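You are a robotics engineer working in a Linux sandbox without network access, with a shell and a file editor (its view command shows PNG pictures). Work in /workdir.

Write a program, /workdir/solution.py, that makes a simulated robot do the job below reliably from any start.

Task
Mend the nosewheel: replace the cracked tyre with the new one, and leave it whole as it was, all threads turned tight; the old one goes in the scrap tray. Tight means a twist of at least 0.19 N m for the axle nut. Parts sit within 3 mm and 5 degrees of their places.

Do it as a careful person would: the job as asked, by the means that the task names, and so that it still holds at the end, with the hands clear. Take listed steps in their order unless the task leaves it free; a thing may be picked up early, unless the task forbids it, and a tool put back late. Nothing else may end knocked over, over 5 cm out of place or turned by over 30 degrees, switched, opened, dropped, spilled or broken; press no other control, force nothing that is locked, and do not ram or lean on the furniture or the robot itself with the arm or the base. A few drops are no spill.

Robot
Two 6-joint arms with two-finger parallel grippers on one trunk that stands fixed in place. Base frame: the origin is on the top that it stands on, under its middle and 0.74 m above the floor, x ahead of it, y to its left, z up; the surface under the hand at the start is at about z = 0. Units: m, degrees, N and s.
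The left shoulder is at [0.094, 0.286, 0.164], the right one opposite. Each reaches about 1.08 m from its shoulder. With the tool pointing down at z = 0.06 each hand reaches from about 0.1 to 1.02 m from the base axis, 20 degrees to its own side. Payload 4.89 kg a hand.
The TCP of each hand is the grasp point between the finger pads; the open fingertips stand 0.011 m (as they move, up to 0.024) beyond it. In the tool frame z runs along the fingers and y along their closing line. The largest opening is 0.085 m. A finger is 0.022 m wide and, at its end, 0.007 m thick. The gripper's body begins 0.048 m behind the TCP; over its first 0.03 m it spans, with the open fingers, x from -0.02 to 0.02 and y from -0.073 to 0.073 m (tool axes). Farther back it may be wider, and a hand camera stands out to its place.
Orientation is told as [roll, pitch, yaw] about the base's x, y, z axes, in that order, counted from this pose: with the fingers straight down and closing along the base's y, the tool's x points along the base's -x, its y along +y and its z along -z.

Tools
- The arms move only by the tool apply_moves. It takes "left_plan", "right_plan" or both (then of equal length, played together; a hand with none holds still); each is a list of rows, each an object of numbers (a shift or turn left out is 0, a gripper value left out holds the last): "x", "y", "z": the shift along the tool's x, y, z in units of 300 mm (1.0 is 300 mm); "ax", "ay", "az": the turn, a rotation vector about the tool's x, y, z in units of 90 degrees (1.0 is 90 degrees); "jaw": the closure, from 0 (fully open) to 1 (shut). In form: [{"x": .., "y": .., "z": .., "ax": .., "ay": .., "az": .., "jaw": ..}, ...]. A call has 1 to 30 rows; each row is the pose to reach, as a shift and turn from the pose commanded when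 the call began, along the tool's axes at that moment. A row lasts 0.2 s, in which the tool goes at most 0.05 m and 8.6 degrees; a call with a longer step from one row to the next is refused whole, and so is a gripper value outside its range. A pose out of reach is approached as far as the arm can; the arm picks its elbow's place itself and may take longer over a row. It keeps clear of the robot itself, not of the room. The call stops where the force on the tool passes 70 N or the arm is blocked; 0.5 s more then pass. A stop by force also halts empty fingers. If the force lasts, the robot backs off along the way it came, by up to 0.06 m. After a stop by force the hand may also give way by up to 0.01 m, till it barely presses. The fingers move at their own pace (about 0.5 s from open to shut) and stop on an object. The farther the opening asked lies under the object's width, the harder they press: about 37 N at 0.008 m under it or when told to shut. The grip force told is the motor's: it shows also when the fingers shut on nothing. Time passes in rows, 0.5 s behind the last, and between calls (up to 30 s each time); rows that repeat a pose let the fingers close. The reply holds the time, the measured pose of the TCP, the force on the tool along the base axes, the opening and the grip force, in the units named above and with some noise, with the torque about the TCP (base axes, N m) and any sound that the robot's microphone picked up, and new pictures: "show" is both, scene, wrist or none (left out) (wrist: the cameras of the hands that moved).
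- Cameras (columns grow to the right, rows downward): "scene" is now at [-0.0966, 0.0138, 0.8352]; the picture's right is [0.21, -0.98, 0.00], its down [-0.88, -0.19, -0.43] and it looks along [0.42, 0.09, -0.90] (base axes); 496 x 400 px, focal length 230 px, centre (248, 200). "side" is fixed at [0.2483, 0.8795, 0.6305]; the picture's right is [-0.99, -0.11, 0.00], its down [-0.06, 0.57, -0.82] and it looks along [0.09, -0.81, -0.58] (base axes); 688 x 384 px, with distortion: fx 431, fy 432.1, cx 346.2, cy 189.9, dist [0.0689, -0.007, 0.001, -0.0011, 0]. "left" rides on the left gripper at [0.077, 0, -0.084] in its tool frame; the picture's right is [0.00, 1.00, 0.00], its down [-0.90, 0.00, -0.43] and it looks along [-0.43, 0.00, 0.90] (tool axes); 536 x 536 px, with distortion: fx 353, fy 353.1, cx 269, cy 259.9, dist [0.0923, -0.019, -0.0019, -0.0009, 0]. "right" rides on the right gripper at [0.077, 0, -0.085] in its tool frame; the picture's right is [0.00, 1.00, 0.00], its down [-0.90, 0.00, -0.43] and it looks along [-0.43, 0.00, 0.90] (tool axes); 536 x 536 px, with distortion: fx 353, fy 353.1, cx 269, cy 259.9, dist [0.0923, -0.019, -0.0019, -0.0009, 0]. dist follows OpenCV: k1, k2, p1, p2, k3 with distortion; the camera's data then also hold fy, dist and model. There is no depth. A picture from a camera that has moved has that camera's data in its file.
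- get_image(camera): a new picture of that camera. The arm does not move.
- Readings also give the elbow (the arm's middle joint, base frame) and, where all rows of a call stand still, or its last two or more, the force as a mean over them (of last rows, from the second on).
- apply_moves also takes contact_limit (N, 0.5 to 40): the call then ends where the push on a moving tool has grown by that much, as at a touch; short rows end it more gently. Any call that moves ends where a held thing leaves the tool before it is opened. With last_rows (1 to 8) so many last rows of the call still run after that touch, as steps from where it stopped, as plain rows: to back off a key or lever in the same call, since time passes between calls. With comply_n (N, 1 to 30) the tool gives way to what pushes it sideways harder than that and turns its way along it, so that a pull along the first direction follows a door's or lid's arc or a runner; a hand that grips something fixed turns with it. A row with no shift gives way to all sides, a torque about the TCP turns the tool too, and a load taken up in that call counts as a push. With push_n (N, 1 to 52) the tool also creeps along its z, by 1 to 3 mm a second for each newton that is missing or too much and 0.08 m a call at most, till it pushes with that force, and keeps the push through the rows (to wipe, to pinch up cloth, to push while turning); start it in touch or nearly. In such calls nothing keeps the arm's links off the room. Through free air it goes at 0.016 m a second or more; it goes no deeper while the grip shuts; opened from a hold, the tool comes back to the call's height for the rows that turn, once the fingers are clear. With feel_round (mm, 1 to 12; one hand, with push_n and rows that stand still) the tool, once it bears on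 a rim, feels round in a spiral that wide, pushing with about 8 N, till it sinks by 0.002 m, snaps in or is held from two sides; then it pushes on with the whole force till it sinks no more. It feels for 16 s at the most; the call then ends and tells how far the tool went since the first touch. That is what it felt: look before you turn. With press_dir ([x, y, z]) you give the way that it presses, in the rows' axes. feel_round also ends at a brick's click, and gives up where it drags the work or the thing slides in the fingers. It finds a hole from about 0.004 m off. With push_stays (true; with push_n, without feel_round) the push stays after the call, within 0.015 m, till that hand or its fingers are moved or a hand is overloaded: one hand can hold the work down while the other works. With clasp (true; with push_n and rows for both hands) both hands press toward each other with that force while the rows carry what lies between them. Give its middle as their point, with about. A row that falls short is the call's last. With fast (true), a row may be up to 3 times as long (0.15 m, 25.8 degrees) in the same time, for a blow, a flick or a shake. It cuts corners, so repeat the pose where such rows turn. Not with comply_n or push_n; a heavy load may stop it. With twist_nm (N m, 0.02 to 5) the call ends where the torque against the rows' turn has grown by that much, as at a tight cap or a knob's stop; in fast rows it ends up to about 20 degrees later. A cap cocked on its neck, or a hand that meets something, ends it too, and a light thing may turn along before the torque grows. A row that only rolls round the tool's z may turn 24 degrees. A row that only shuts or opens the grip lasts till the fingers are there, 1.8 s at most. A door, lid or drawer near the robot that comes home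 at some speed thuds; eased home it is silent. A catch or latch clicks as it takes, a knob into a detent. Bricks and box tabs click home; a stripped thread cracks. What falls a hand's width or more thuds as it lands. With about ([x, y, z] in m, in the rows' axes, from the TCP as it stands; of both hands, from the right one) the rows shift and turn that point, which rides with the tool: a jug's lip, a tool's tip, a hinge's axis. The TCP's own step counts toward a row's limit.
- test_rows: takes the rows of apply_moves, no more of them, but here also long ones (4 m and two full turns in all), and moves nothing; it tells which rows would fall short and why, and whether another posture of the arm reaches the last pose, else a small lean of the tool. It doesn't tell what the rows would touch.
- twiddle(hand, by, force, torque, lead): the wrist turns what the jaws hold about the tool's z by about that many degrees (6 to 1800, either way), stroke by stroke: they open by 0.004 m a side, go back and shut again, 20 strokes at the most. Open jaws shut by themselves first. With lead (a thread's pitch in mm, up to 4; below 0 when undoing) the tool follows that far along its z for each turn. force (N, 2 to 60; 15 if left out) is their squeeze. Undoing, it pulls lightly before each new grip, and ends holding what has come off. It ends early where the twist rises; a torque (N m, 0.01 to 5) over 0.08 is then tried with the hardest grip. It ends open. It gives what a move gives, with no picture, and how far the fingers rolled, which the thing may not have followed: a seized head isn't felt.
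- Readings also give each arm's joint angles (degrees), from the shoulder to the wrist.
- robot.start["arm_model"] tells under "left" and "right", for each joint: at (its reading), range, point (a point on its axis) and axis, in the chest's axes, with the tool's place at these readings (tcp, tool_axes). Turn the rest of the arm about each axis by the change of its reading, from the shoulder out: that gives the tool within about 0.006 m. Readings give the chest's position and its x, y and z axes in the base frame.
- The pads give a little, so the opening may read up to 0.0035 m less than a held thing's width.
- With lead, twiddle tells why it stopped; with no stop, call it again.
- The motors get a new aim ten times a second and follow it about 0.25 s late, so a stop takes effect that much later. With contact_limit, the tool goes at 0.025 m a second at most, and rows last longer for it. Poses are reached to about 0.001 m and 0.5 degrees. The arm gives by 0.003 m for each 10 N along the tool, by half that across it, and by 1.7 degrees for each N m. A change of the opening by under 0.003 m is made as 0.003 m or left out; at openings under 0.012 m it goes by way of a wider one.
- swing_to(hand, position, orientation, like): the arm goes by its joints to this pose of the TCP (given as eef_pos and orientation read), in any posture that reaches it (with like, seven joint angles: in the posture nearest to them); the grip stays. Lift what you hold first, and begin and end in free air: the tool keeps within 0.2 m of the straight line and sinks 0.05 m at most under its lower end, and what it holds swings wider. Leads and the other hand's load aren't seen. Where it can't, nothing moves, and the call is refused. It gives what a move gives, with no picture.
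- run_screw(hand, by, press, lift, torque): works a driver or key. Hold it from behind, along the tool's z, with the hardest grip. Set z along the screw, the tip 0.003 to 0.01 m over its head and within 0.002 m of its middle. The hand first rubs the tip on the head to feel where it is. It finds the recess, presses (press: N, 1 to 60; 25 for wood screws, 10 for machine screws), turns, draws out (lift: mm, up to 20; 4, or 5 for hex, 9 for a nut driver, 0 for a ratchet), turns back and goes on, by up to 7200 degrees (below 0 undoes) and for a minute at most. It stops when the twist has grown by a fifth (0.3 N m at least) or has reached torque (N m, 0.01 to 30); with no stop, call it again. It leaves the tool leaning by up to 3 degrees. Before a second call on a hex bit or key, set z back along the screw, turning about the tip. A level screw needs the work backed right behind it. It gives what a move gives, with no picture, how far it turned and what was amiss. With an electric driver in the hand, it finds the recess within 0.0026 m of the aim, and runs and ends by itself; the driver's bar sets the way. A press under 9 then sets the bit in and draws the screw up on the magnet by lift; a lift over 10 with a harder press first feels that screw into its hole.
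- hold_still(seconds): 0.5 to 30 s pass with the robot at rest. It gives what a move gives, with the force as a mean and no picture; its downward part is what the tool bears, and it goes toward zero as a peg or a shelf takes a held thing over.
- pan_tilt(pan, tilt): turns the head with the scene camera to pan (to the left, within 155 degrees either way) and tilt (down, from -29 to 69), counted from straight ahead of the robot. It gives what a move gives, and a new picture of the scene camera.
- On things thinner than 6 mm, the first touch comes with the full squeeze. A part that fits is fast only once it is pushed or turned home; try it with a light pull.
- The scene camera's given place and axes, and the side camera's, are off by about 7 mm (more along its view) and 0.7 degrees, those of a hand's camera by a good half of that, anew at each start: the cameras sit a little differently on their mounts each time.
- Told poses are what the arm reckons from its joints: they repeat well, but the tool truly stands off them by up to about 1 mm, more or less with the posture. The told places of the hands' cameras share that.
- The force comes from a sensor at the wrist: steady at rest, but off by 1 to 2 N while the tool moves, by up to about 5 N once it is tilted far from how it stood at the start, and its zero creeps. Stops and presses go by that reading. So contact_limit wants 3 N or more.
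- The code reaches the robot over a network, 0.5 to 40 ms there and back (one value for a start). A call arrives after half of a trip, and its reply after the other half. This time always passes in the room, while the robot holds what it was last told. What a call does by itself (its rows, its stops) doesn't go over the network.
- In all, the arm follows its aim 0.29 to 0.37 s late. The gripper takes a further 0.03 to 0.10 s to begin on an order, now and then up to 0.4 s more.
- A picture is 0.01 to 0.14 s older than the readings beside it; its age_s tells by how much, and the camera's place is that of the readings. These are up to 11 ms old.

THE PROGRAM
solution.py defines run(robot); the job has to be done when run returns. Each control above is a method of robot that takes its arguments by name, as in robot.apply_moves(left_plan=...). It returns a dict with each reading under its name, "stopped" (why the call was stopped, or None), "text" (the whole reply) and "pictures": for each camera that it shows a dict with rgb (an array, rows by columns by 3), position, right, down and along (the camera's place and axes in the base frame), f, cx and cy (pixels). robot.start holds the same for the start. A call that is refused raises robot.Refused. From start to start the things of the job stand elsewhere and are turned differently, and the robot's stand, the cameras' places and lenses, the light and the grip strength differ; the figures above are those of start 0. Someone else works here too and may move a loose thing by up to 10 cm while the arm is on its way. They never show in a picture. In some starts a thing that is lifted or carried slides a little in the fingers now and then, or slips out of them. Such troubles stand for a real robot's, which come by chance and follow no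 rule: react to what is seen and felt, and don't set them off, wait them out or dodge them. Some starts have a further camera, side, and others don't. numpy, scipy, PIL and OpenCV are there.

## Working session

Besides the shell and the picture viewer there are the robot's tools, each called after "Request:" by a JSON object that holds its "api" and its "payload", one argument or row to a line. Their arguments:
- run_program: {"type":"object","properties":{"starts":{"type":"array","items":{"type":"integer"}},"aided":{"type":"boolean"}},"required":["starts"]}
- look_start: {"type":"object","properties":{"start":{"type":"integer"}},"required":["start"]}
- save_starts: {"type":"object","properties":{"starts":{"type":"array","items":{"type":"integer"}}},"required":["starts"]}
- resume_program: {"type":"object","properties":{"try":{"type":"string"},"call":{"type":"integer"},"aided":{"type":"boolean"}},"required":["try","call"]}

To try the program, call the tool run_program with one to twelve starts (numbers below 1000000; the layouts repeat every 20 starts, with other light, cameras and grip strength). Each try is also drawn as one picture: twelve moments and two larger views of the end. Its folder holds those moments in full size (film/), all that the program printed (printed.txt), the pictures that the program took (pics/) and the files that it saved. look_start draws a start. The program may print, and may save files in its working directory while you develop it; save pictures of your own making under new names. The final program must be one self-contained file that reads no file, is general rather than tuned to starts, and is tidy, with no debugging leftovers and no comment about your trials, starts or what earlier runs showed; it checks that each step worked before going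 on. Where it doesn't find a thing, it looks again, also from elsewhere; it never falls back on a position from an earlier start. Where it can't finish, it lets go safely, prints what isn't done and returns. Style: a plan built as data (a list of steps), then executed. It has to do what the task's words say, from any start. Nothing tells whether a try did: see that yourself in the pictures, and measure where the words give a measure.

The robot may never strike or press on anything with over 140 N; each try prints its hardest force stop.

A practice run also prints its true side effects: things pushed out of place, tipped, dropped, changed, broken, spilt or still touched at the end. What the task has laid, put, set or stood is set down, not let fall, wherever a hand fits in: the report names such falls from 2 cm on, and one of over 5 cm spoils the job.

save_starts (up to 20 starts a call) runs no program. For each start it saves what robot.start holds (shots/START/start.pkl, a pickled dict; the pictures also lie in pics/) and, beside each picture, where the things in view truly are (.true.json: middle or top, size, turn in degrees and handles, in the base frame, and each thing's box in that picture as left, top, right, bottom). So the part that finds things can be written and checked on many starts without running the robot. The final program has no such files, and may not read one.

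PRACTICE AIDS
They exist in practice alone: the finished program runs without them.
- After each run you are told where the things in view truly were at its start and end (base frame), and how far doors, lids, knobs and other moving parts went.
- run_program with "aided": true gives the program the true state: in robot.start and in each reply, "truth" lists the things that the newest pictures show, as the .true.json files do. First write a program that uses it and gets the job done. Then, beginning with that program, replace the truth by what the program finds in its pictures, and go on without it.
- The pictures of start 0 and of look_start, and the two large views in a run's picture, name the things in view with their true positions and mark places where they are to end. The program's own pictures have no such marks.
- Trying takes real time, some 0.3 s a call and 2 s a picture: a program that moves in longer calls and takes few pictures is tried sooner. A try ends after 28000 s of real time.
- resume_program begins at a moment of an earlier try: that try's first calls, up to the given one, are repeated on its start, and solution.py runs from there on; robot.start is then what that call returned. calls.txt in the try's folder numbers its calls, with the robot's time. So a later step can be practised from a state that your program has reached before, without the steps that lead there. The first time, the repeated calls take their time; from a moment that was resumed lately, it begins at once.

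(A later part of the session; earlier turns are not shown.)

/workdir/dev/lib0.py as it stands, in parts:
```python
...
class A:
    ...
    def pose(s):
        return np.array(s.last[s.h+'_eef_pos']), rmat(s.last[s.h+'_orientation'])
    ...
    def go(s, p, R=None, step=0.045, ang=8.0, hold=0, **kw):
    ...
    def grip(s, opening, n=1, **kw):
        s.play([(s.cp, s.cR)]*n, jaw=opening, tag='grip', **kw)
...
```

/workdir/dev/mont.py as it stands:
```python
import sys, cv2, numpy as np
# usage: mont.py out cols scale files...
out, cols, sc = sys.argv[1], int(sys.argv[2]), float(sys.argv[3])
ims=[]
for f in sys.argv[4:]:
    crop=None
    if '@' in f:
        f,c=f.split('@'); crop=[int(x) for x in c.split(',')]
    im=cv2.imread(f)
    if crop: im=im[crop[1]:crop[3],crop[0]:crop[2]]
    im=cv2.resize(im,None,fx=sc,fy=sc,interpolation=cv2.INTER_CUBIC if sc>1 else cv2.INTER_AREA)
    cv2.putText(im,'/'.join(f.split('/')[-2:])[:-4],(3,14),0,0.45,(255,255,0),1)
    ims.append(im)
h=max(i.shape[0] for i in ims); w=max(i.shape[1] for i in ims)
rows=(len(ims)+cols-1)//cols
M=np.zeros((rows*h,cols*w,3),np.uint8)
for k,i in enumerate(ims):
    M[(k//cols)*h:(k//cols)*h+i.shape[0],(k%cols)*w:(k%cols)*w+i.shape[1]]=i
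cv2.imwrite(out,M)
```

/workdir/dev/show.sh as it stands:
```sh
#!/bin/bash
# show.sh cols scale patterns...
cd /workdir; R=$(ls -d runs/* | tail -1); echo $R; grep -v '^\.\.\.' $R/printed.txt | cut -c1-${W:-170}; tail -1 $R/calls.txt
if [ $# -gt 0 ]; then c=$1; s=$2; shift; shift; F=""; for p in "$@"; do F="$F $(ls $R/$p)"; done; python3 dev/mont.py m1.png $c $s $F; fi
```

View /workdir/m1.png

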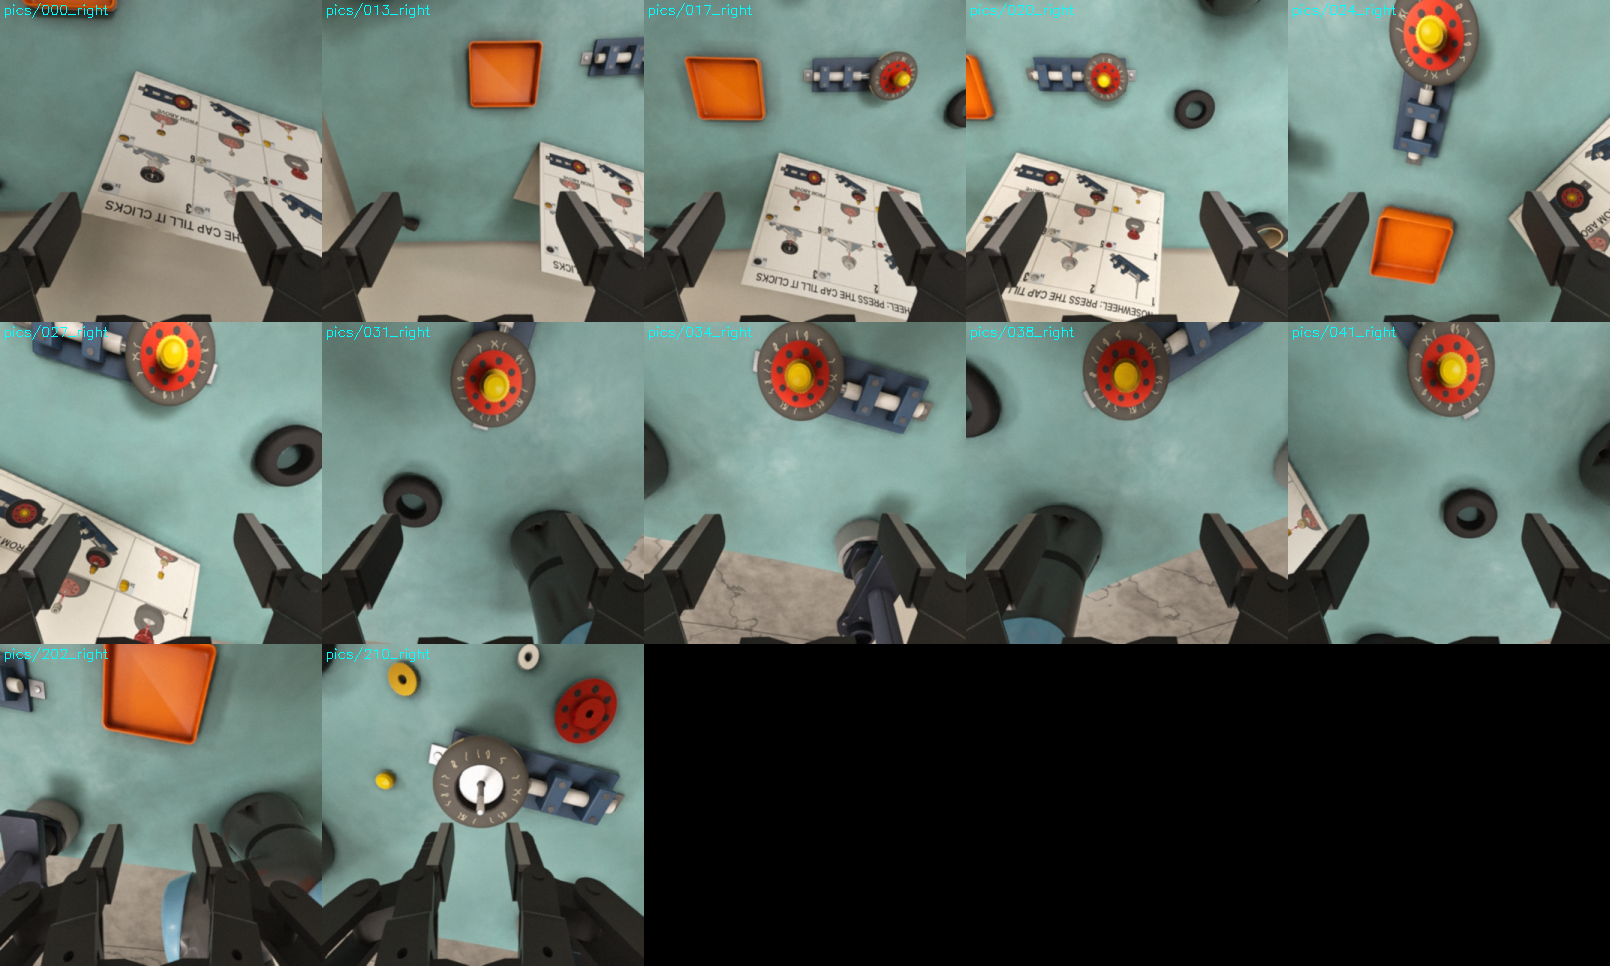

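```bash
cd /workdir && cat > dev/lg.sh <<'E'
#!/bin/bash
# lg.sh run from-pattern n
grep -A${3:-40} -m1 -E "$2" /workdir/runs/$1/log.txt | sed -E 's/the force on the tool changed by as much as/touch/; s/ conta=/ c=/' | cut -c1-${W:-135}
E
chmod +x dev/lg.sh; dev/lg.sh 016_start0 ">scrap" 22; dev/lg.sh 016_start2 ">scrap" 22; grep -E "calibrate|outline|feel_top" runs/016_start2/log.txt; grep -c regrip runs/016_start*/log.txt
```

```text
>scrap  cracked tyre
   #169 r t250.7 p[190.8 -189.8 299.9] o[0.2 0.0 -170.4] F[0.2 -0.1 0.1] Mz-0.02 w42.0 g0   
   #170 PIC 10 tyre[316 383 14]t0 outer rim[325 96 14]t0 axle spacer[354 166 5]t0 axle nut[305 276 5]t0 axle cap[194 286 8]t0 cracked t
>find_tray 
>take_off  cracked tyre
>seize  right cracked tyre [240.8 179.4] 0.0422
   #172 r t253.6 p[240.4 179.8 164.6] o[0.1 -0.1 -164.2] F[0.3 -1.2 0.3] Mz-0.01 w13.9 g0   
   #173 r t257.7 p[240.7 178.8 81.1] o[0.1 -0.1 -164.3] F[0.1 0.0 0.9] Mz0.01 w13.9 g0 c=6  
   #174 r t258.8 p[240.9 179.6 81.0] o[0.1 -0.1 -164.3] F[0.0 -0.4 0.5] Mz0.0 w33.1 g0   
   #175 r t260.5 p[240.9 179.8 99.2] o[0.0 -0.1 -164.3] F[0.3 -0.1 -1.2] Mz-0.02 w32.9 g0   
   #176 r t263.8 p[240.8 179.3 165.6] o[0.0 -0.1 -164.3] F[1.1 -0.7 0.1] Mz-0.02 w30.7 g0 c=15  
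>check_load  right
   #177 PIC 11 inner rim[240 180 49]t0 tyre[316 383 14]t0 outer rim[325 96 14]t0 axle spacer[354 166 5]t0 axle nut[305 276 5]t0 axle ca
Traceback (most recent call last):
  File "solution.py", line 965, in run
    try: _run(_Proxy(robot))
         ~~~~^^^^^^^^^^^^^^^
  File "solution.py", line 899, in run
    step(job, *arguments)
    ~~~~^^^^^^^^^^^^^^^^^
  File "solution.py", line 949, in w
    try: r = fn(*a, **k)
             ~~^^^^^^^^^
>scrap  cracked tyre
   #165 r t239.5 p[215.5 -322.8 299.9] o[0.0 -0.1 139.7] F[1.0 1.9 0.9] Mz0.0 w42.0 g0   
   #166 PIC 8 inner rim[240 -20 49]t0 tyre[156 201 14]t0 outer rim[326 -105 14]t0 axle spacer[240 95 5]t0 axle nut[336 45 5]t0 axle cap
>find_tray 
>take_off  cracked tyre
>seize  right cracked tyre [240.3 -20.7] 0.0423
   #168 r t242.2 p[240.7 -21.0 164.5] o[0.3 0.0 137.9] F[-0.2 1.3 0.0] Mz0.01 w14.0 g0   
   #169 r t246.2 p[240.7 -20.4 81.1] o[0.2 -0.1 137.9] F[-0.5 2.2 1.2] Mz0.03 w14.0 g0 c=6  
   #170 r t247.9 p[240.8 -20.5 81.1] o[0.2 -0.1 137.9] F[-0.2 2.6 0.2] Mz0.0 w30.4 g0   
   #171 r t249.5 p[240.2 -20.8 99.1] o[0.2 -0.1 137.9] F[0.6 1.9 0.0] Mz-0.01 w30.4 g0   
   #172 r t252.8 p[240.2 -20.6 165.2] o[0.2 -0.1 137.9] F[-0.4 2.0 0.4] Mz0.01 w30.4 g0 c=15  
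>check_load  right
   #173 PIC 9 inner rim[240 -20 49]t0 tyre[156 201 14]t0 outer rim[326 -105 14]t0 axle nut[336 45 5]t0 axle cap[355 -29 8]t0 cracked ty
Traceback (most recent call last):
  File "solution.py", line 965, in run
    try: _run(_Proxy(robot))
         ~~~~^^^^^^^^^^^^^^^
  File "solution.py", line 899, in run
    step(job, *arguments)
    ~~~~^^^^^^^^^^^^^^^^^
  File "solution.py", line 949, in w
    try: r = fn(*a, **k)
             ~~^^^^^^^^^
>calibrate  right outer rim [228.0 -26.0] 0.0570
>fit_outline  outer rim [239.0 -24.5] 0.0570
<fit_outline [238.7 -24.5]
>fit_outline  outer rim [243.7 -22.5] 0.0570
<fit_outline [243.9 -22.4]
>fit_outline  outer rim [242.2 -16.5] 0.0570
<fit_outline [242.2 -16.8]
>fit_outline  outer rim [236.2 -19.0] 0.0570
<fit_outline [236.4 -19.0]
<calibrate [240.3 -20.7]
>feel_top  cap
<feel_top -0.0007
runs/016_start0/log.txt:7
runs/016_start2/log.txt:7
```

```bash
cd /workdir && sed -n '/^def run/,$p' runs/006_start0/solution.py; grep -v '^\.\.\.' runs/006_start0/printed.txt | cut -c1-140 | head -50; tail -12 runs/016_start0/calls.txt; ls runs/006_start0 runs/007_start0 | tr '\n' ' '
```

```text
def run(robot):
    a = A(robot)
    X, Y = 0.24, 0.18
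    Rd = rmat([0,0,60])
    T = ['cracked tyre', 'inner rim']
    a.go([X, Y, 0.16], Rd, jaw=0.014)
    a.snap('a0', names=T)
    a.go([X, Y, 0.07], Rd, step=0.003, contact_limit=4)
    a.up(0.001)
    a.snap('a1', names=T)
    for w in (0.022, 0.026, 0.030, 0.034, 0.04):
        a.grip(w, n=2)
    a.snap('a2', names=T)
    for i in range(4):
        a.up(0.002, hold=2, tag='pull')
    a.snap('a3', names=T)
    a.up(0.02, step=0.002)
    a.snap('a4', names=T)
    a.up(0.045, step=0.005)
    a.snap('a5', names=T)
    a.snap('a6', 'side')
    print('.'*10+' '*1500+'.')
 t169.3 p[240.7 180.3 160.2] e[0.7 0.3 0.2] o[0.2 -0.2 59.9] F[0.5 -0.3 0.3] Mz-0.01 w13.7 g0 
      T inner rim [0.24, 0.18, 0.049] yaw -90.0 tilt 0 [0.04, 0.057] [0.058, 0.058, 0.017]
      T cracked tyre [0.24, 0.18, 0.057] yaw -90.0 tilt 0 [0.043, 0.071] [0.09, 0.09, 0.028]
 t175.6 p[240.0 180.4 81.1] e[0.0 0.0 0.0] o[0.1 -0.2 59.9] F[-0.4 -0.5 1.0] Mz0.03 w13.7 g0 STOP stopped in row 29 (right hand): the force 
 t176.5 p[240.1 180.4 81.9] e[0.1 0.0 -0.2] o[0.2 -0.2 59.9] F[-0.2 -0.5 0.2] Mz0.01 w13.7 g0 
      T inner rim [0.24, 0.18, 0.049] yaw -90.0 tilt 0 [0.04, 0.057] [0.058, 0.058, 0.017]
      T cracked tyre [0.24, 0.18, 0.057] yaw -90.0 tilt 0 [0.043, 0.071] [0.09, 0.09, 0.028]
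grip t177.8 p[240.1 180.4 82.1] e[0.1 0.0 0.0] o[0.2 -0.2 59.9] F[-0.2 -1.2 0.7] Mz0.01 w22.3 g0 
grip t178.9 p[240.1 180.4 82.0] e[0.1 0.0 -0.1] o[0.2 -0.2 59.9] F[-0.2 -0.8 0.2] Mz0.01 w26.9 g0 
grip t180.0 p[240.1 180.4 81.9] e[0.1 0.0 -0.2] o[0.2 -0.2 59.9] F[-0.3 -1.0 -0.2] Mz0.01 w30.5 g0 
grip t181.1 p[240.0 180.4 81.7] e[0.0 0.0 -0.4] o[0.2 -0.2 59.9] F[-0.4 -0.9 0.3] Mz0.01 w36.0 g0 
grip t182.4 p[240.1 180.6 82.6] e[0.1 0.2 0.5] o[0.2 -0.2 59.9] F[0.5 -1.0 2.9] Mz0.01 w41.5 g0 
      T inner rim [0.24, 0.18, 0.049] yaw -91.0 tilt 0 [0.04, 0.057] [0.058, 0.058, 0.017]
      T cracked tyre [0.241, 0.181, 0.057] yaw -91.0 tilt 0 [0.043, 0.071] [0.09, 0.09, 0.028]
pull t183.7 p[240.1 180.5 84.4] e[0.1 0.1 0.3] o[0.3 -0.2 59.9] F[0.3 -1.3 2.5] Mz-0.02 w41.5 g0 
pull t185.0 p[240.1 180.6 87.0] e[0.1 0.2 0.9] o[0.2 -0.2 59.9] F[0.2 -0.6 2.6] Mz-0.02 w40.8 g0 
pull t186.3 p[239.9 180.6 87.6] e[-0.1 0.2 -0.5] o[0.2 -0.2 59.9] F[0.3 -1.0 -0.4] Mz0.0 w41.3 g0 
pull t187.6 p[240.1 180.6 89.7] e[0.1 0.2 -0.4] o[0.2 -0.2 59.9] F[0.2 -0.7 -0.7] Mz-0.03 w41.3 g0 
      T inner rim [0.24, 0.18, 0.049] yaw -91.0 tilt 0 [0.04, 0.057] [0.058, 0.058, 0.017]
      T cracked tyre [0.24, 0.181, 0.059] yaw -91.0 tilt 0 [0.045, 0.073] [0.09, 0.09, 0.028]
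 t190.5 p[240.1 180.0 109.5] e[0.1 -0.4 -0.6] o[0.2 -0.2 59.9] F[-0.4 -0.3 -1.0] Mz-0.02 w41.3 g0 
      T inner rim [0.24, 0.18, 0.049] yaw -91.0 tilt 0 [0.04, 0.057] [0.058, 0.058, 0.017]
      T cracked tyre [0.24, 0.181, 0.079] yaw -90.0 tilt 1 [0.065, 0.094] [0.09, 0.09, 0.028]
 t193.1 p[239.9 180.2 154.8] e[-0.1 -0.2 -0.3] o[0.2 -0.2 59.9] F[0.0 -0.1 -0.8] Mz0.0 w41.3 g0 
      T inner rim [0.24, 0.18, 0.049] yaw -91.0 tilt 0 [0.04, 0.057] [0.058, 0.058, 0.017]
      T cracked tyre [0.24, 0.181, 0.124] yaw -90.0 tilt 1 [0.109, 0.139] [0.09, 0.09, 0.028]
166 246.8 s apply_moves
167 248.1 s apply_moves
168 248.2 s test_rows
169 250.7 s apply_moves
170 250.7 s get_image
171 250.7 s test_rows
172 253.6 s apply_moves
173 257.7 s apply_moves
174 258.8 s apply_moves
175 260.5 s apply_moves
176 263.8 s apply_moves
177 263.8 s get_image
runs/006_start0: a0.pkl a0.png a1.pkl a1.png a2.pkl a2.png a3.pkl a3.png a4.pkl a4.png a5.pkl a5.png a6.pkl a6.png calls.txt film film.png pics printed.txt solution.py  runs/007_start0: a0.pkl a0.png a1.pkl a1.png a2.pkl a2.png a3.pkl a3.png b0.pkl b0.png b1.pkl b1.png b2.pkl b2.png b3.pkl b3.png b4.pkl b4.png calls.txt film film.png pics printed.txt solution.py 
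```

```bash
cd /workdir && cat dev/lib0.py > solution.py; cat >> solution.py <<'E'
def run(robot):
    a = A(robot)
    X, Y = 0.2408, 0.1794
    Rd = a.cR
    def tyre():
        for t in robot.get_image(camera='right')['truth']:
            if t['name'] == 'cracked tyre': return t
    out = []
    for w, z in ((31.5, .0812), (31.5, .0812), (28, .0812), (29.5, .0812), (30.5, .0812), (33, .0812), (35, .0812), (31.5, .0825), (29.5, .0825), (31.5, .0812), (29.5, .0812)):
        a.go([X, Y, z], Rd, step=0.005, say=False)
        a.grip(w/1e3, say=False); w0 = a.last['right_opening']; F0 = a.F; z0 = a.pose()[0][2]
        a.go([X, Y, 0.099], Rd, step=0.004, say=False)
        a.go([X, Y, 0.13], Rd, step=0.005, hold=10, say=False)
        t = tyre(); z1 = a.pose()[0][2]
        print(f"ask {w} z{z0*1e3:.1f} read {w0*1e3:.1f} F{F0} -> {a.last['right_opening']*1e3:.1f} slip {(z1-z0-(t['centre'][2]-0.057))*1e3:.1f} tilt {t['tilt']} {t['centre']}")
        a.go([X, Y, 0.085], Rd, step=0.005, say=False, contact_limit=6)
        a.grip(0.014, say=False)
    print('.'*10+' '*1500+'.')
E
```

```text
(no output)
```

Request:
{"api": "resume_program", "payload": {
  "try": "016_start0",
  "call": 173,
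  "aided": true
}}

```text
start 0: the program ran to its end; ended at 397 s after 77 calls; force stops 0; side effects: none; picture: runs/017_start0/film.png
truly, at the start (base frame, m): tyre middle [0.316, 0.383, 0.014], turned 31.0 degrees; outer rim middle [0.24, 0.18, 0.07], turned -90.0 degrees; axle spacer middle [0.24, 0.18, 0.089], turned -90.0 degrees; axle nut middle [0.24, 0.18, 0.099], turned -90.0 degrees; axle cap middle [0.24, 0.18, 0.113], turned -90.0 degrees; cracked tyre middle [0.24, 0.18, 0.057], turned -90.0 degrees; scrap tray top [0.27, -0.17, 0.004], turned -90.0 degrees; leaflet middle [0.589, 0.102, 0.133], turned -108.0 degrees; duct tape middle [0.69, 0.63, 0.024], turned -78.0 degrees
truly, at the end (base frame, m): inner rim middle [0.24, 0.18, 0.049], turned -90.0 degrees; tyre middle [0.316, 0.383, 0.014], turned 31.0 degrees; outer rim middle [0.325, 0.096, 0.014], turned -87.0 degrees; axle spacer middle [0.354, 0.166, 0.005], turned -99.0 degrees; axle nut middle [0.305, 0.276, 0.005], turned -8.0 degrees; axle cap middle [0.194, 0.286, 0.008], turned -97.0 degrees; cracked tyre middle [0.24, 0.18, 0.057], turned -87.0 degrees; scrap tray top [0.27, -0.17, 0.004], turned -90.0 degrees; leaflet middle [0.589, 0.102, 0.133], turned -108.0 degrees; scrap tray middle [0.27, -0.17, 0.015], turned -90.0 degrees
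ask 31.5 z80.9 read 33.1 F[ 0.3 -0.2  0.3] -> 32.4 slip 0.8 tilt 1 [0.24, 0.18, 0.105]
ask 31.5 z80.9 read 32.4 F[ 0.5 -0.3  0.4] -> 32.4 slip -0.1 tilt 0 [0.24, 0.18, 0.106]
ask 28 z80.9 read 26.4 F[-0.4 -1.   0.5] -> 26.4 slip -0.2 tilt 0 [0.24, 0.18, 0.106]
ask 29.5 z80.9 read 30.0 F[0.2 0.  0.1] -> 30.0 slip 0.7 tilt 0 [0.24, 0.18, 0.105]
ask 30.5 z81.0 read 31.7 F[0.3 0.  0.4] -> 31.7 slip -0.1 tilt 0 [0.24, 0.18, 0.106]
ask 33 z81.2 read 30.7 F[ 0.4 -0.7  1.2] -> 30.5 slip -0.2 tilt 0 [0.24, 0.18, 0.106]
ask 35 z81.3 read 36.7 F[0.1 0.  0.8] -> 36.7 slip -1.3 tilt 1 [0.24, 0.18, 0.107]
ask 31.5 z83.6 read 32.4 F[ 0.4 -0.6  2.5] -> 31.2 slip 5.1 tilt 0 [0.241, 0.18, 0.098]
ask 29.5 z82.5 read 28.3 F[ 0.7 -0.5  0.4] -> 28.3 slip -0.1 tilt 0 [0.239, 0.179, 0.104]
ask 31.5 z80.8 read 32.9 F[ 0.4 -0.1  1.1] -> 32.9 slip -0.1 tilt 0 [0.24, 0.179, 0.106]
ask 29.5 z80.9 read 30.0 F[ 0.  -0.5  0.1] -> 30.0 slip 0.3 tilt 0 [0.24, 0.179, 0.106]
..........                                                                                                                                                                                                                                                                                                                                                                                                                                                                                                                                                                                                                                                                                                                                                                                                                                                                                                                                                                                                                                                                                                                                                                                                                                                                                                                                                                                                                                                                                            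                                                                .
```

```bash
cd /workdir && dev/show.sh
```

```text
runs/017_start0
ask 31.5 z80.9 read 33.1 F[ 0.3 -0.2  0.3] -> 32.4 slip 0.8 tilt 1 [0.24, 0.18, 0.105]
ask 31.5 z80.9 read 32.4 F[ 0.5 -0.3  0.4] -> 32.4 slip -0.1 tilt 0 [0.24, 0.18, 0.106]
ask 28 z80.9 read 26.4 F[-0.4 -1.   0.5] -> 26.4 slip -0.2 tilt 0 [0.24, 0.18, 0.106]
ask 29.5 z80.9 read 30.0 F[0.2 0.  0.1] -> 30.0 slip 0.7 tilt 0 [0.24, 0.18, 0.105]
ask 30.5 z81.0 read 31.7 F[0.3 0.  0.4] -> 31.7 slip -0.1 tilt 0 [0.24, 0.18, 0.106]
ask 33 z81.2 read 30.7 F[ 0.4 -0.7  1.2] -> 30.5 slip -0.2 tilt 0 [0.24, 0.18, 0.106]
ask 35 z81.3 read 36.7 F[0.1 0.  0.8] -> 36.7 slip -1.3 tilt 1 [0.24, 0.18, 0.107]
ask 31.5 z83.6 read 32.4 F[ 0.4 -0.6  2.5] -> 31.2 slip 5.1 tilt 0 [0.241, 0.18, 0.098]
ask 29.5 z82.5 read 28.3 F[ 0.7 -0.5  0.4] -> 28.3 slip -0.1 tilt 0 [0.239, 0.179, 0.104]
ask 31.5 z80.8 read 32.9 F[ 0.4 -0.1  1.1] -> 32.9 slip -0.1 tilt 0 [0.24, 0.179, 0.106]
ask 29.5 z80.9 read 30.0 F[ 0.  -0.5  0.1] -> 30.0 slip 0.3 tilt 0 [0.24, 0.179, 0.106]
250 397.1 s apply_moves
```

```bash
cd /workdir && ls && cat src/a_head.py src/b_vision.py
```

```text
dev
m1.png
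m2.png
pics
runs
shots
solution.py
src
start0
"""Replaces the cracked tyre of the nosewheel.

The left arm is folded away. The right one takes cap, nut, spacer and outer rim
off the upright axle and lays them on the mat, sets the cracked tyre into the
tray, and builds the wheel up again round the new tyre. Every loose thing is
looked for afresh before it is gripped. Lengths are in m, angles in degrees; a
pose is [x, y, z, roll, pitch, yaw] of the TCP in the base frame.
"""
from collections import namedtuple

import cv2
import numpy as np
from scipy.spatial.transform import Rotation

# radius, brim: the outline seen from above and its height over the foot;
# width: the opening that holds it; hold: the fingertips' height over the foot;
# seat: the foot's height on the axle; ring: it is held from inside its bore.
Part = namedtuple("Part", "name colour radius brim height width hold seat ring")
CAP = Part("cap", "gold", 0.0093, 0.010, 0.015, 0.0184, 0.0015, 0.106, False)
NUT = Part("nut", "gold", 0.0133, 0.010, 0.010, 0.0264, 0.0015, 0.094, False)
SPACER = Part("spacer", "plain", 0.009, 0.010, 0.010, 0.018, 0.0015, 0.084, False)
RIM = Part("outer rim", "red", 0.029, 0.017, 0.027, 0.026, 0.0185, 0.057, False)
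OLD_TYRE = Part("cracked tyre", "plain", 0.045, 0.018, 0.028, 0.0315, 0.015, 0.043, True)
NEW_TYRE = OLD_TYRE._replace(name="new tyre", colour="black")

AXLE_TOP = 0.114
THREAD_START = 0.100        # height of the nut's foot where the thread takes it
PITCH = 0.001
TIGHT = 0.31                # N m; the nut keeps somewhat less than it was given
TRAY_SIZE = (0.15, 0.13)
TRAY_FLOOR, TRAY_TOP = 0.004, 0.03
LEAFLET_HALF, LEAFLET_LEAN, LEAFLET_DEPTH, LEAFLET_TOP = 0.21, 0.148, 0.195, 0.265

BENCH_MIDDLE, BENCH_HALF = np.array([0.3, 0.05]), np.array([0.45, 0.7])
CRUISE = 0.165              # TCP height at which a load clears the axle
OVERHEAD = 0.44             # TCP height at which the hand clears everything
CAMERA_OUT = 0.077          # the hand camera's distance from the tool's axis
NARROW = 0.014              # opening that fits into a tyre, astride the axle
STIFFNESS = 3300.0          # N/m along the tool


class Trouble(Exception):
    """A step did not work out; it may be tried again."""


def unit(degrees):
    return np.array([np.cos(np.radians(degrees)), np.sin(np.radians(degrees))])


def bearing(vector):
    return np.degrees(np.arctan2(vector[1], vector[0]))


def wrap(degrees):
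    return (degrees + 180) % 360 - 180


def apart(a, b):
    return float(np.hypot(a[0] - b[0], a[1] - b[1]))


def upright(place, z, yaw):
    return np.array([place[0], place[1], z, 0.0, 0.0, yaw])


def raised(pose, dz):
    return pose + [0, 0, dz, 0, 0, 0]


def tool_axes(pose):
    return Rotation.from_euler("xyz", pose[3:], degrees=True).as_matrix() * [-1, 1, -1]


def tip(opening):
    """How far the fingertips stand beyond the TCP at this opening."""
    return np.sqrt(0.0575 ** 2 - (opening / 2 - 0.0055) ** 2) - 0.033


def grip_height(part, foot):
    """TCP height at which the part is held when its foot is at this height."""
    return foot + part.hold + tip(part.width)


# ---------------------------------------------------------------- seeing

# Tests on the logarithms of red/green, blue/green and green, each against the mat's.
COLOURS = {
    "mat": lambda r, b, g: (r < 0.145) & (abs(b) < 0.1) & (g > -1.0),
    "ground": lambda r, b, g: ((r < 0.145) & (g > -1.0)) | (b > 0.12),
    "plain": lambda r, b, g: (r >= 0.145) & (r < 0.6) & (b > -0.3) & (b < 0.1),
    "paper": lambda r, b, g: (r >= 0.145) & (r < 0.5) & (abs(b) < 0.2) & (g > -0.25),
    "black": lambda r, b, g: (r < 0.45) & (abs(b) < 0.12) & (g + 0.02 - 1.2 * r < -1.0),
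    "red": lambda r, b, g: (r > 0.8) & (b > -0.5 * r),
    "orange": lambda r, b, g: (r > 0.6) & (b < -0.8 * r),
    "gold": lambda r, b, g: (r > 0.1) & (r < 0.7) & (b < -0.5),
}


class Patch:
    """A square grid of points on a level plane."""

    def __init__(self, middle, half, z, step):
        self.step = step
        self.corner = np.asarray(middle[:2]) - half
        nx, ny = np.round(2 * np.broadcast_to(half, 2) / step).astype(int) + 1
        x, y = np.meshgrid(np.arange(nx), np.arange(ny))
        self.points = np.dstack([self.place(np.dstack([x, y])), np.full(x.shape, z)])

    def place(self, cell):
        return self.corner + np.asarray(cell) * self.step


class View:
    """A picture with its camera; its colours are told against the mat's."""

    def __init__(self, picture, correction=0.0):
        self.position = np.array(picture["position"]) + correction
        self.axes = np.array([picture["right"], picture["down"], picture["along"]])
        f = picture["f"]
        self.focus = np.array([f, picture.get("fy", f)])
        self.centre = np.array([picture["cx"], picture["cy"]])
        self.dist = picture.get("dist", np.zeros(5))
        logs = np.log(cv2.GaussianBlur(np.float32(picture["rgb"]), (0, 0), 0.8) + 8)
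        tones = np.dstack([logs[..., 0] - logs[..., 1], logs[..., 2] - logs[..., 1], logs[..., 1]])
        r, b, g = tones[::3, ::3].reshape(-1, 3).T
        teal = (r < -0.1) & (r > -0.6) & (b > -0.3) & (b < 0.1) & (g > 4.2)
        if teal.sum() < 200:
            raise Trouble("the picture shows too little of the mat")
        self.tones = np.float32(tones - [np.median(v[teal]) for v in (r, b, g)])

    def pixels(self, points):
        local = (points - self.position) @ self.axes.T
        x, y = np.moveaxis(local[..., :2] / np.maximum(local[..., 2:], 1e-3), -1, 0)
        k1, k2, p1, p2, k3 = self.dist
        rr = np.minimum(x * x + y * y, 2.0)
        bend = 1 + rr * (k1 + rr * (k2 + rr * k3))
        u = x * bend + 2 * p1 * x * y + p2 * (rr + 2 * x * x)
        v = y * bend + 2 * p2 * x * y + p1 * (rr + 2 * y * y)
        return np.stack([u, v], -1) * self.focus + self.centre

    def sample(self, points):
        """The three tones at a table of points; NaN outside the picture."""
        tones = cv2.remap(self.tones, np.float32(self.pixels(points)), None, cv2.INTER_LINEAR,
                          borderMode=cv2.BORDER_CONSTANT, borderValue=(np.nan,) * 3)
        return np.moveaxis(tones, -1, 0)

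    def shows(self, colour, points):
        return COLOURS[colour](*self.sample(points))


def circle_points(middle, radii, z, count=72):
    """A table of points, one row for each direction and one column for each radius."""
    flat = np.asarray(middle[:2]) + unit(np.arange(count) * 360 / count).T[:, None] * np.c_[radii]
    return np.dstack([flat, np.full(flat.shape[:2], z)])


def match_rings(view, rings, patch):
    """Where rings (inner radius, outer radius, colour, wanted) fit best; and how well, 0 to 1."""
    tones = view.sample(patch.points)
    span = int(max(ring[1] for ring in rings) / patch.step)
    radius = np.hypot(*np.mgrid[-span:span + 1, -span:span + 1]) * patch.step
    score = 1.0
    for inner, outer, colour, wanted in rings:
        kernel = np.float32((radius >= inner) & (radius <= outer))
        fits = np.float32((COLOURS[colour](*tones) == wanted) & np.isfinite(tones[0]))
        score = score * cv2.filter2D(fits, -1, kernel / kernel.sum(), borderType=cv2.BORDER_CONSTANT)
    _, best, _, cell = cv2.minMaxLoc(cv2.GaussianBlur(score, (0, 0), 1.0))
    return patch.place(cell), best


def find_wheel(view):
    """The axle's place by the red rim within the grey tyre, or None."""
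    rings = [(0.012, 0.027, "red", True), (0.034, 0.042, "plain", True), (0.06, 0.075, "ground", True)]
    place, score = match_rings(view, rings, Patch(BENCH_MIDDLE, BENCH_HALF, RIM.seat + RIM.brim, 0.003))
    return place if score > 0.15 else None


def find_tyre(view, part, middle, half, foot=0.0):
    rings = [(0.0, 0.01, part.colour, False), (0.029, 0.040, part.colour, True),
             (0.056, 0.064, part.colour, False)]
    place, score = match_rings(view, rings, Patch(middle, half, foot + part.height / 2, 0.002))
    return place if score > 0.55 else None


def blobs(view, colour, patch):
    """The outlines of the areas of this colour that lie wholly within picture and patch."""
    tones = view.sample(patch.points)
    unseen = np.uint8(~np.isfinite(tones[0]))
    unseen = cv2.dilate(unseen, np.ones((5, 5), np.uint8), borderValue=1)
    mask = cv2.morphologyEx(np.uint8(COLOURS[colour](*tones)), cv2.MORPH_CLOSE, np.ones((3, 3), np.uint8))
    lines = [line[:, 0] for line in cv2.findContours(mask, cv2.RETR_EXTERNAL, cv2.CHAIN_APPROX_NONE)[0]]
    return [np.float32(patch.place(line)) for line in lines
            if len(line) > 8 and not unseen[line[:, 1], line[:, 0]].any()]


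def find_small(view, part, middle, half, foot=0.0):
    """Places of the areas that have the part's colour and about its size."""
    places = []
    for line in blobs(view, part.colour, Patch(middle, half, foot + part.height / 2, 0.001)):
        centre, sides, _ = cv2.minAreaRect(line)
        if 1.6 * part.radius < max(sides) < 2 * part.radius + 0.7 * part.height and min(sides) > 0.7 * part.height:
            places.append(np.array(centre))
    return places


def find_tray(view):
    """The tray's middle and the bearing of its long side, or None."""
    for line in blobs(view, "orange", Patch(BENCH_MIDDLE, BENCH_HALF, TRAY_TOP, 0.002)):
        centre, sides, angle = cv2.minAreaRect(line)
        if np.allclose(sorted(sides, reverse=True), TRAY_SIZE, atol=0.025):
            return np.array(centre), angle + 90 * (sides[1] > sides[0])
    return None


def fit_outline(view, part, guess, foot):
    """The middle of the part's round outline near the guess, or None if it is not round."""
    middle = np.asarray(guess[:2])
    radii = np.arange(0.55 * part.radius, 1.5 * part.radius, 0.0001)
    for _ in range(3):
        points = circle_points(middle, radii, foot + part.brim)
        inside = view.shows(part.colour, points)
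        ends = inside[:, :-1] & ~inside[:, 1:]
        nearest = np.argmin(np.where(ends, abs(radii[:-1] - part.radius), 1.0), axis=1)
        edge = points[np.arange(len(points)), nearest, :2][ends.any(axis=1)] - middle
        if len(edge) < len(points) / 2:
            return None
        terms, weights = np.c_[2 * edge, np.ones(len(edge))], np.ones(len(edge))
        for _ in range(8):
            fit = np.linalg.lstsq(terms * weights[:, None], (edge ** 2).sum(axis=1) * weights, rcond=None)[0]
            radius = np.sqrt(abs(fit[2] + fit[:2] @ fit[:2]))
            errors = abs(np.linalg.norm(edge - fit[:2], axis=1) - radius)
            weights = 1 / (1 + (errors / max(1.5 * np.median(errors), 0.0002)) ** 2)
        middle = middle + fit[:2]
    on_circle = (errors < 0.0004 + 0.015 * part.radius).sum() / len(points)
    return middle if on_circle > 0.65 and abs(radius - part.radius) < 0.001 + 0.05 * part.radius else None


def find_leaflet(views):
    """The middle of the leaflet's foot line and the bearing in which it leans, or None."""
    def spots(across, rise):
        return [(side * a, h * LEAFLET_LEAN, max(h, 0) * LEAFLET_TOP) for a in across for h in rise for side in (-1, 1)]

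    def best_of(poses, margin):
        edge = LEAFLET_HALF - margin
        groups = [("paper", True, spots(np.linspace(0.02, edge, 5), [4 * margin])),
                  ("paper", True, spots([edge], [0.15, 0.3, 0.5, 0.7])),
                  ("mat", True, spots(np.linspace(0.02, edge, 5), [-margin / LEAFLET_LEAN])),
                  ("paper", False, spots([LEAFLET_HALF + margin], [0.03, 0.1, 0.2, 0.3]))]
        back, score = unit(poses[:, 2]).T[:, None], 1.0
        for colour, wanted, local in groups:
            u, v, z = np.array(local).T
            flat = poses[:, None, :2] + back * v[:, None] + back[..., ::-1] * [-1, 1] * u[:, None]
            points = np.dstack([flat, np.broadcast_to(z, flat.shape[:2])])
            tones = np.stack([view.sample(points) for view in views], axis=1)
            seen = np.isfinite(tones[0])
            fits = (COLOURS[colour](*tones) == wanted) & seen
            score = score * (fits.sum(axis=0) / np.maximum(seen.sum(axis=0), 1)).mean(axis=1)
        return poses[score > 0.98 * score.max()].mean(axis=0), score.max()

    pose = np.array([0.45, BENCH_MIDDLE[1], 0.0])
    for span, step, margin in (((0.3, 0.55, 48), (0.02, 0.025, 6), 0.02), ((0.03, 0.036, 8), (0.004, 0.004, 1), 0.006)):
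        grid = np.meshgrid(*[np.arange(-a, a + b / 2, b) for a, b in zip(span, step)])
        pose, score = best_of(pose + np.stack(grid, -1).reshape(-1, 3), margin)
    return (pose[:2], pose[2]) if score > 0.12 else None
```

```bash
cd /workdir && cat src/c_arm.py
```

```text
# ---------------------------------------------------------------- moving

SHOULDER_Z, UPPER_ARM, FOREARM = 0.164, 0.425, 0.392
WRIST_ASIDE, WRIST_AHEAD, TOOL_LENGTH = 0.134, 0.1, 0.242
SHORTEST, LONGEST = 0.12, 0.813     # from shoulder to the forearm's end


def between(start, end, pace, turn_pace):
    """Evenly spaced poses after start, up to end."""
    change = end - start
    count = max(np.linalg.norm(change[:3]) / pace, abs(change[3:]).sum() / turn_pace, 1)
    count = int(np.ceil(count - 1e-6))
    return [start + change * (i + 1) / count for i in range(count)]


def rod(start, end, radius, count):
    return np.c_[np.linspace(start, end, count), np.full(count, radius)]


class Arm:
    """One arm, moved by absolute poses. Its yaw is not wrapped: it follows the wrist."""

    def __init__(self, robot, side):
        model = robot.start["arm_model"][side]
        self.robot, self.side = robot, side
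        self.base = np.array(model["point"][0][:2])
        self.sense = np.sign(model["axis"][0][2])
        self.reply = robot.start
        self.aim = self.pose()
        self.lens = np.zeros(3)     # what the camera's told place lacks, in tool axes
        self.load = None

    def read(self, name):
        return self.reply[f"{self.side}_{name}"]

    def pose(self):
        pose = np.r_[self.read("eef_pos"), self.read("orientation")]
        joints = self.read("joint angles")
        by_joints = self.sense * (joints[0] - joints[-1])
        pose[5] = by_joints + wrap(pose[5] - by_joints)
        return pose

    def heard(self, sound):
        return any(line.startswith("heard") and sound in line for line in self.reply["text"].splitlines())

    def heading(self, place):
        """The bearing of the arm's plane when the wrist is over this place."""
        out = np.asarray(place[:2]) - self.base
        return bearing(out) - self.sense * np.degrees(np.arcsin(min(WRIST_ASIDE / np.linalg.norm(out), 1)))

    def ceiling(self, place):
        """The greatest height that the upright tool reaches over this place."""
        out = (np.asarray(place[:2]) - self.base) @ unit(self.heading(place)) - WRIST_AHEAD
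        return SHOULDER_Z - TOOL_LENGTH + np.sqrt(max((LONGEST - 0.002) ** 2 - out ** 2, 0))

    def balls(self, pose):
        """Balls (x, y, z, radius) that cover load, hand and arm; None if out of reach."""
        axes, half = tool_axes(pose), min(self.read("opening"), 0.05) / 2
        wrist = pose[:3] - TOOL_LENGTH * axes[:, 2]
        heading = self.heading(wrist)
        ahead, aside = np.r_[unit(heading), 0], self.sense * np.r_[unit(heading + 90), 0]
        link = self.sense * np.cross(axes[:, 2], aside)
        link /= np.linalg.norm(link)
        bend, shoulder = wrist - WRIST_AHEAD * link, np.r_[self.base, SHOULDER_Z]
        end = bend - WRIST_ASIDE * aside
        span = np.linalg.norm(end - shoulder)
        if not SHORTEST < span < LONGEST or apart(wrist, self.base) < WRIST_ASIDE + 0.02:
            return None
        rise = np.arctan2(end[2] - SHOULDER_Z, (end - shoulder) @ ahead)
        rise += np.arccos((UPPER_ARM ** 2 + span ** 2 - FOREARM ** 2) / (2 * UPPER_ARM * span))
        elbow = shoulder + UPPER_ARM * (np.cos(rise) * ahead + [0, 0, np.sin(rise)])
        finger = np.array([(0, half + 0.004, 0.012, 0.012), (0, half + 0.007, -0.01, 0.015),
                           (0, half + 0.016, -0.038, 0.02), (0, 0.052, -0.065, 0.024)])
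        hand = np.r_[finger, finger * [1, -1, 1, 1], [(CAMERA_OUT, 0, -0.092, 0.034), (0.045, 0, -0.125, 0.03)],
                     rod((0, 0, -0.09), (0, 0, -0.262), 0.044, 6)]
        if self.load and self.load.radius > 0.02:
            ring = circle_points((0, 0), [self.load.radius - 0.012], 0.026, 8)[:, 0]
            hand = np.r_[hand, np.c_[ring, np.full(8, 0.014)]]
        hand[:, :3] = pose[:3] + hand[:, :3] @ axes.T
        return np.r_[hand, rod(wrist, bend - 0.02 * link, 0.042, 4), rod(bend, end - 0.015 * aside, 0.042, 5),
                     rod(end, elbow, 0.042, 12), rod(elbow, elbow + 0.15 * aside, 0.06, 4),
                     rod(shoulder + 0.158 * aside, elbow + 0.138 * aside, 0.06, 10)]

    def rows(self, poses, opening=None):
        axes, rows = tool_axes(self.aim), []
        for pose in poses:
            turn = Rotation.from_matrix(axes.T @ tool_axes(pose)).as_rotvec(degrees=True)
            if np.linalg.norm(turn) > 1:
                ways = (turn, turn * (1 - 360 / np.linalg.norm(turn)))
                turn = min(ways, key=lambda way: np.linalg.norm(way - axes[2] * (pose[5] - self.aim[5])))
            values = np.r_[axes.T @ (pose[:3] - self.aim[:3]) / 0.3, turn / 90]
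            rows.append(dict(zip(("x", "y", "z", "ax", "ay", "az"), values.tolist())))
            if opening is not None:
                rows[-1]["jaw"] = float(1 - opening / 0.085)
        return {f"{self.side}_plan": rows}

    def reaches(self, poses):
        few = [poses[i] for i in np.unique(np.linspace(0, len(poses) - 1, 25).astype(int))]
        return "short" not in self.robot.test_rows(**self.rows(few))["text"]

    def play(self, poses, opening=None, **options):
        """Runs one call. Returns whether it ended at the touch or twist that was asked for."""
        self.reply = self.robot.apply_moves(**self.rows(poses, opening), **options)
        stop, now = self.reply["stopped"] or "", self.pose()
        short = "out of reach" in self.reply["text"]
        if "row's line" in stop:
            line = np.concatenate([between(a, b, 0.0001, 0.2) for a, b in zip([self.aim] + poses, poses)])
            self.aim = line[np.argmin(np.linalg.norm((line - now) * [1, 1, 1, 0.001, 0.001, 0.001], axis=1))]
        else:
            self.aim = now if stop or short or "push_n" in options else poses[-1]
        asked = "asked" in stop or "feel_round" in options
        if short or stop and not asked:
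            raise Trouble(stop or "a pose was out of reach")
        return bool(stop)

    def move(self, *goals, pace=0.045, **options):
        poses = [self.aim]
        for goal in goals:
            poses += between(poses[-1], goal, pace, 8.0)
        return any(self.play(poses[i:i + 20], **options) for i in range(1, len(poses), 20))

    def move_to_height(self, z, **options):
        return self.move(raised(self.aim, z - self.aim[2]), **options)

    def spin(self, yaw, lead=0.0, pace=22.0, **options):
        """Rolls the upright tool to this yaw; it rises by lead for each turn to the left."""
        goal = raised(self.aim, lead * (yaw - self.aim[5]) / 360)
        goal[5] = yaw
        return self.play(between(self.aim, goal, 1.0, pace), **options)

    def grip(self, opening):
        self.play([self.aim], opening)
        return self.read("opening")

    def rest(self):
        """Stands still for a moment; returns the mean upward force on the tool."""
        self.play([self.aim] * 2)
        return self.read("force")[2]

    def trim(self):
        """In free air: takes up half of what lies between the aim and the measured place."""
        goal = self.aim.copy()
        self.aim = self.aim + np.r_[self.pose()[:3] - goal[:3], 0, 0, 0] / 2
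        return goal

    def lower(self, z, pace=0.005, limit=5.0):
        """Goes straight down to z. Returns whether something stopped it twice at one height."""
        goal, last = self.trim(), np.inf
        goal[2] = z
        while self.move(goal, pace=pace, contact_limit=limit):
            if last - self.pose()[2] < 0.0007:
                return True
            last = self.pose()[2]
        return False

    def swing(self, heading, out, z, joints):
        """Goes by the joints to an upright pose in the arm's plane at this heading."""
        place = self.base + out * unit(heading) + self.sense * WRIST_ASIDE * unit(heading + 90)
        self.reply = self.robot.swing_to(
            hand=self.side, position=[*place.tolist(), z], orientation=[0.0, 0.0, float(wrap(heading))],
            like=[float(self.sense * heading), *joints])
        self.aim = self.pose()
        if self.reply["stopped"]:
            raise Trouble(self.reply["stopped"])

    def look(self):
        picture = self.robot.get_image(camera=self.side)["pictures"][self.side]
        return View(picture, tool_axes(self.pose()) @ self.lens)
```

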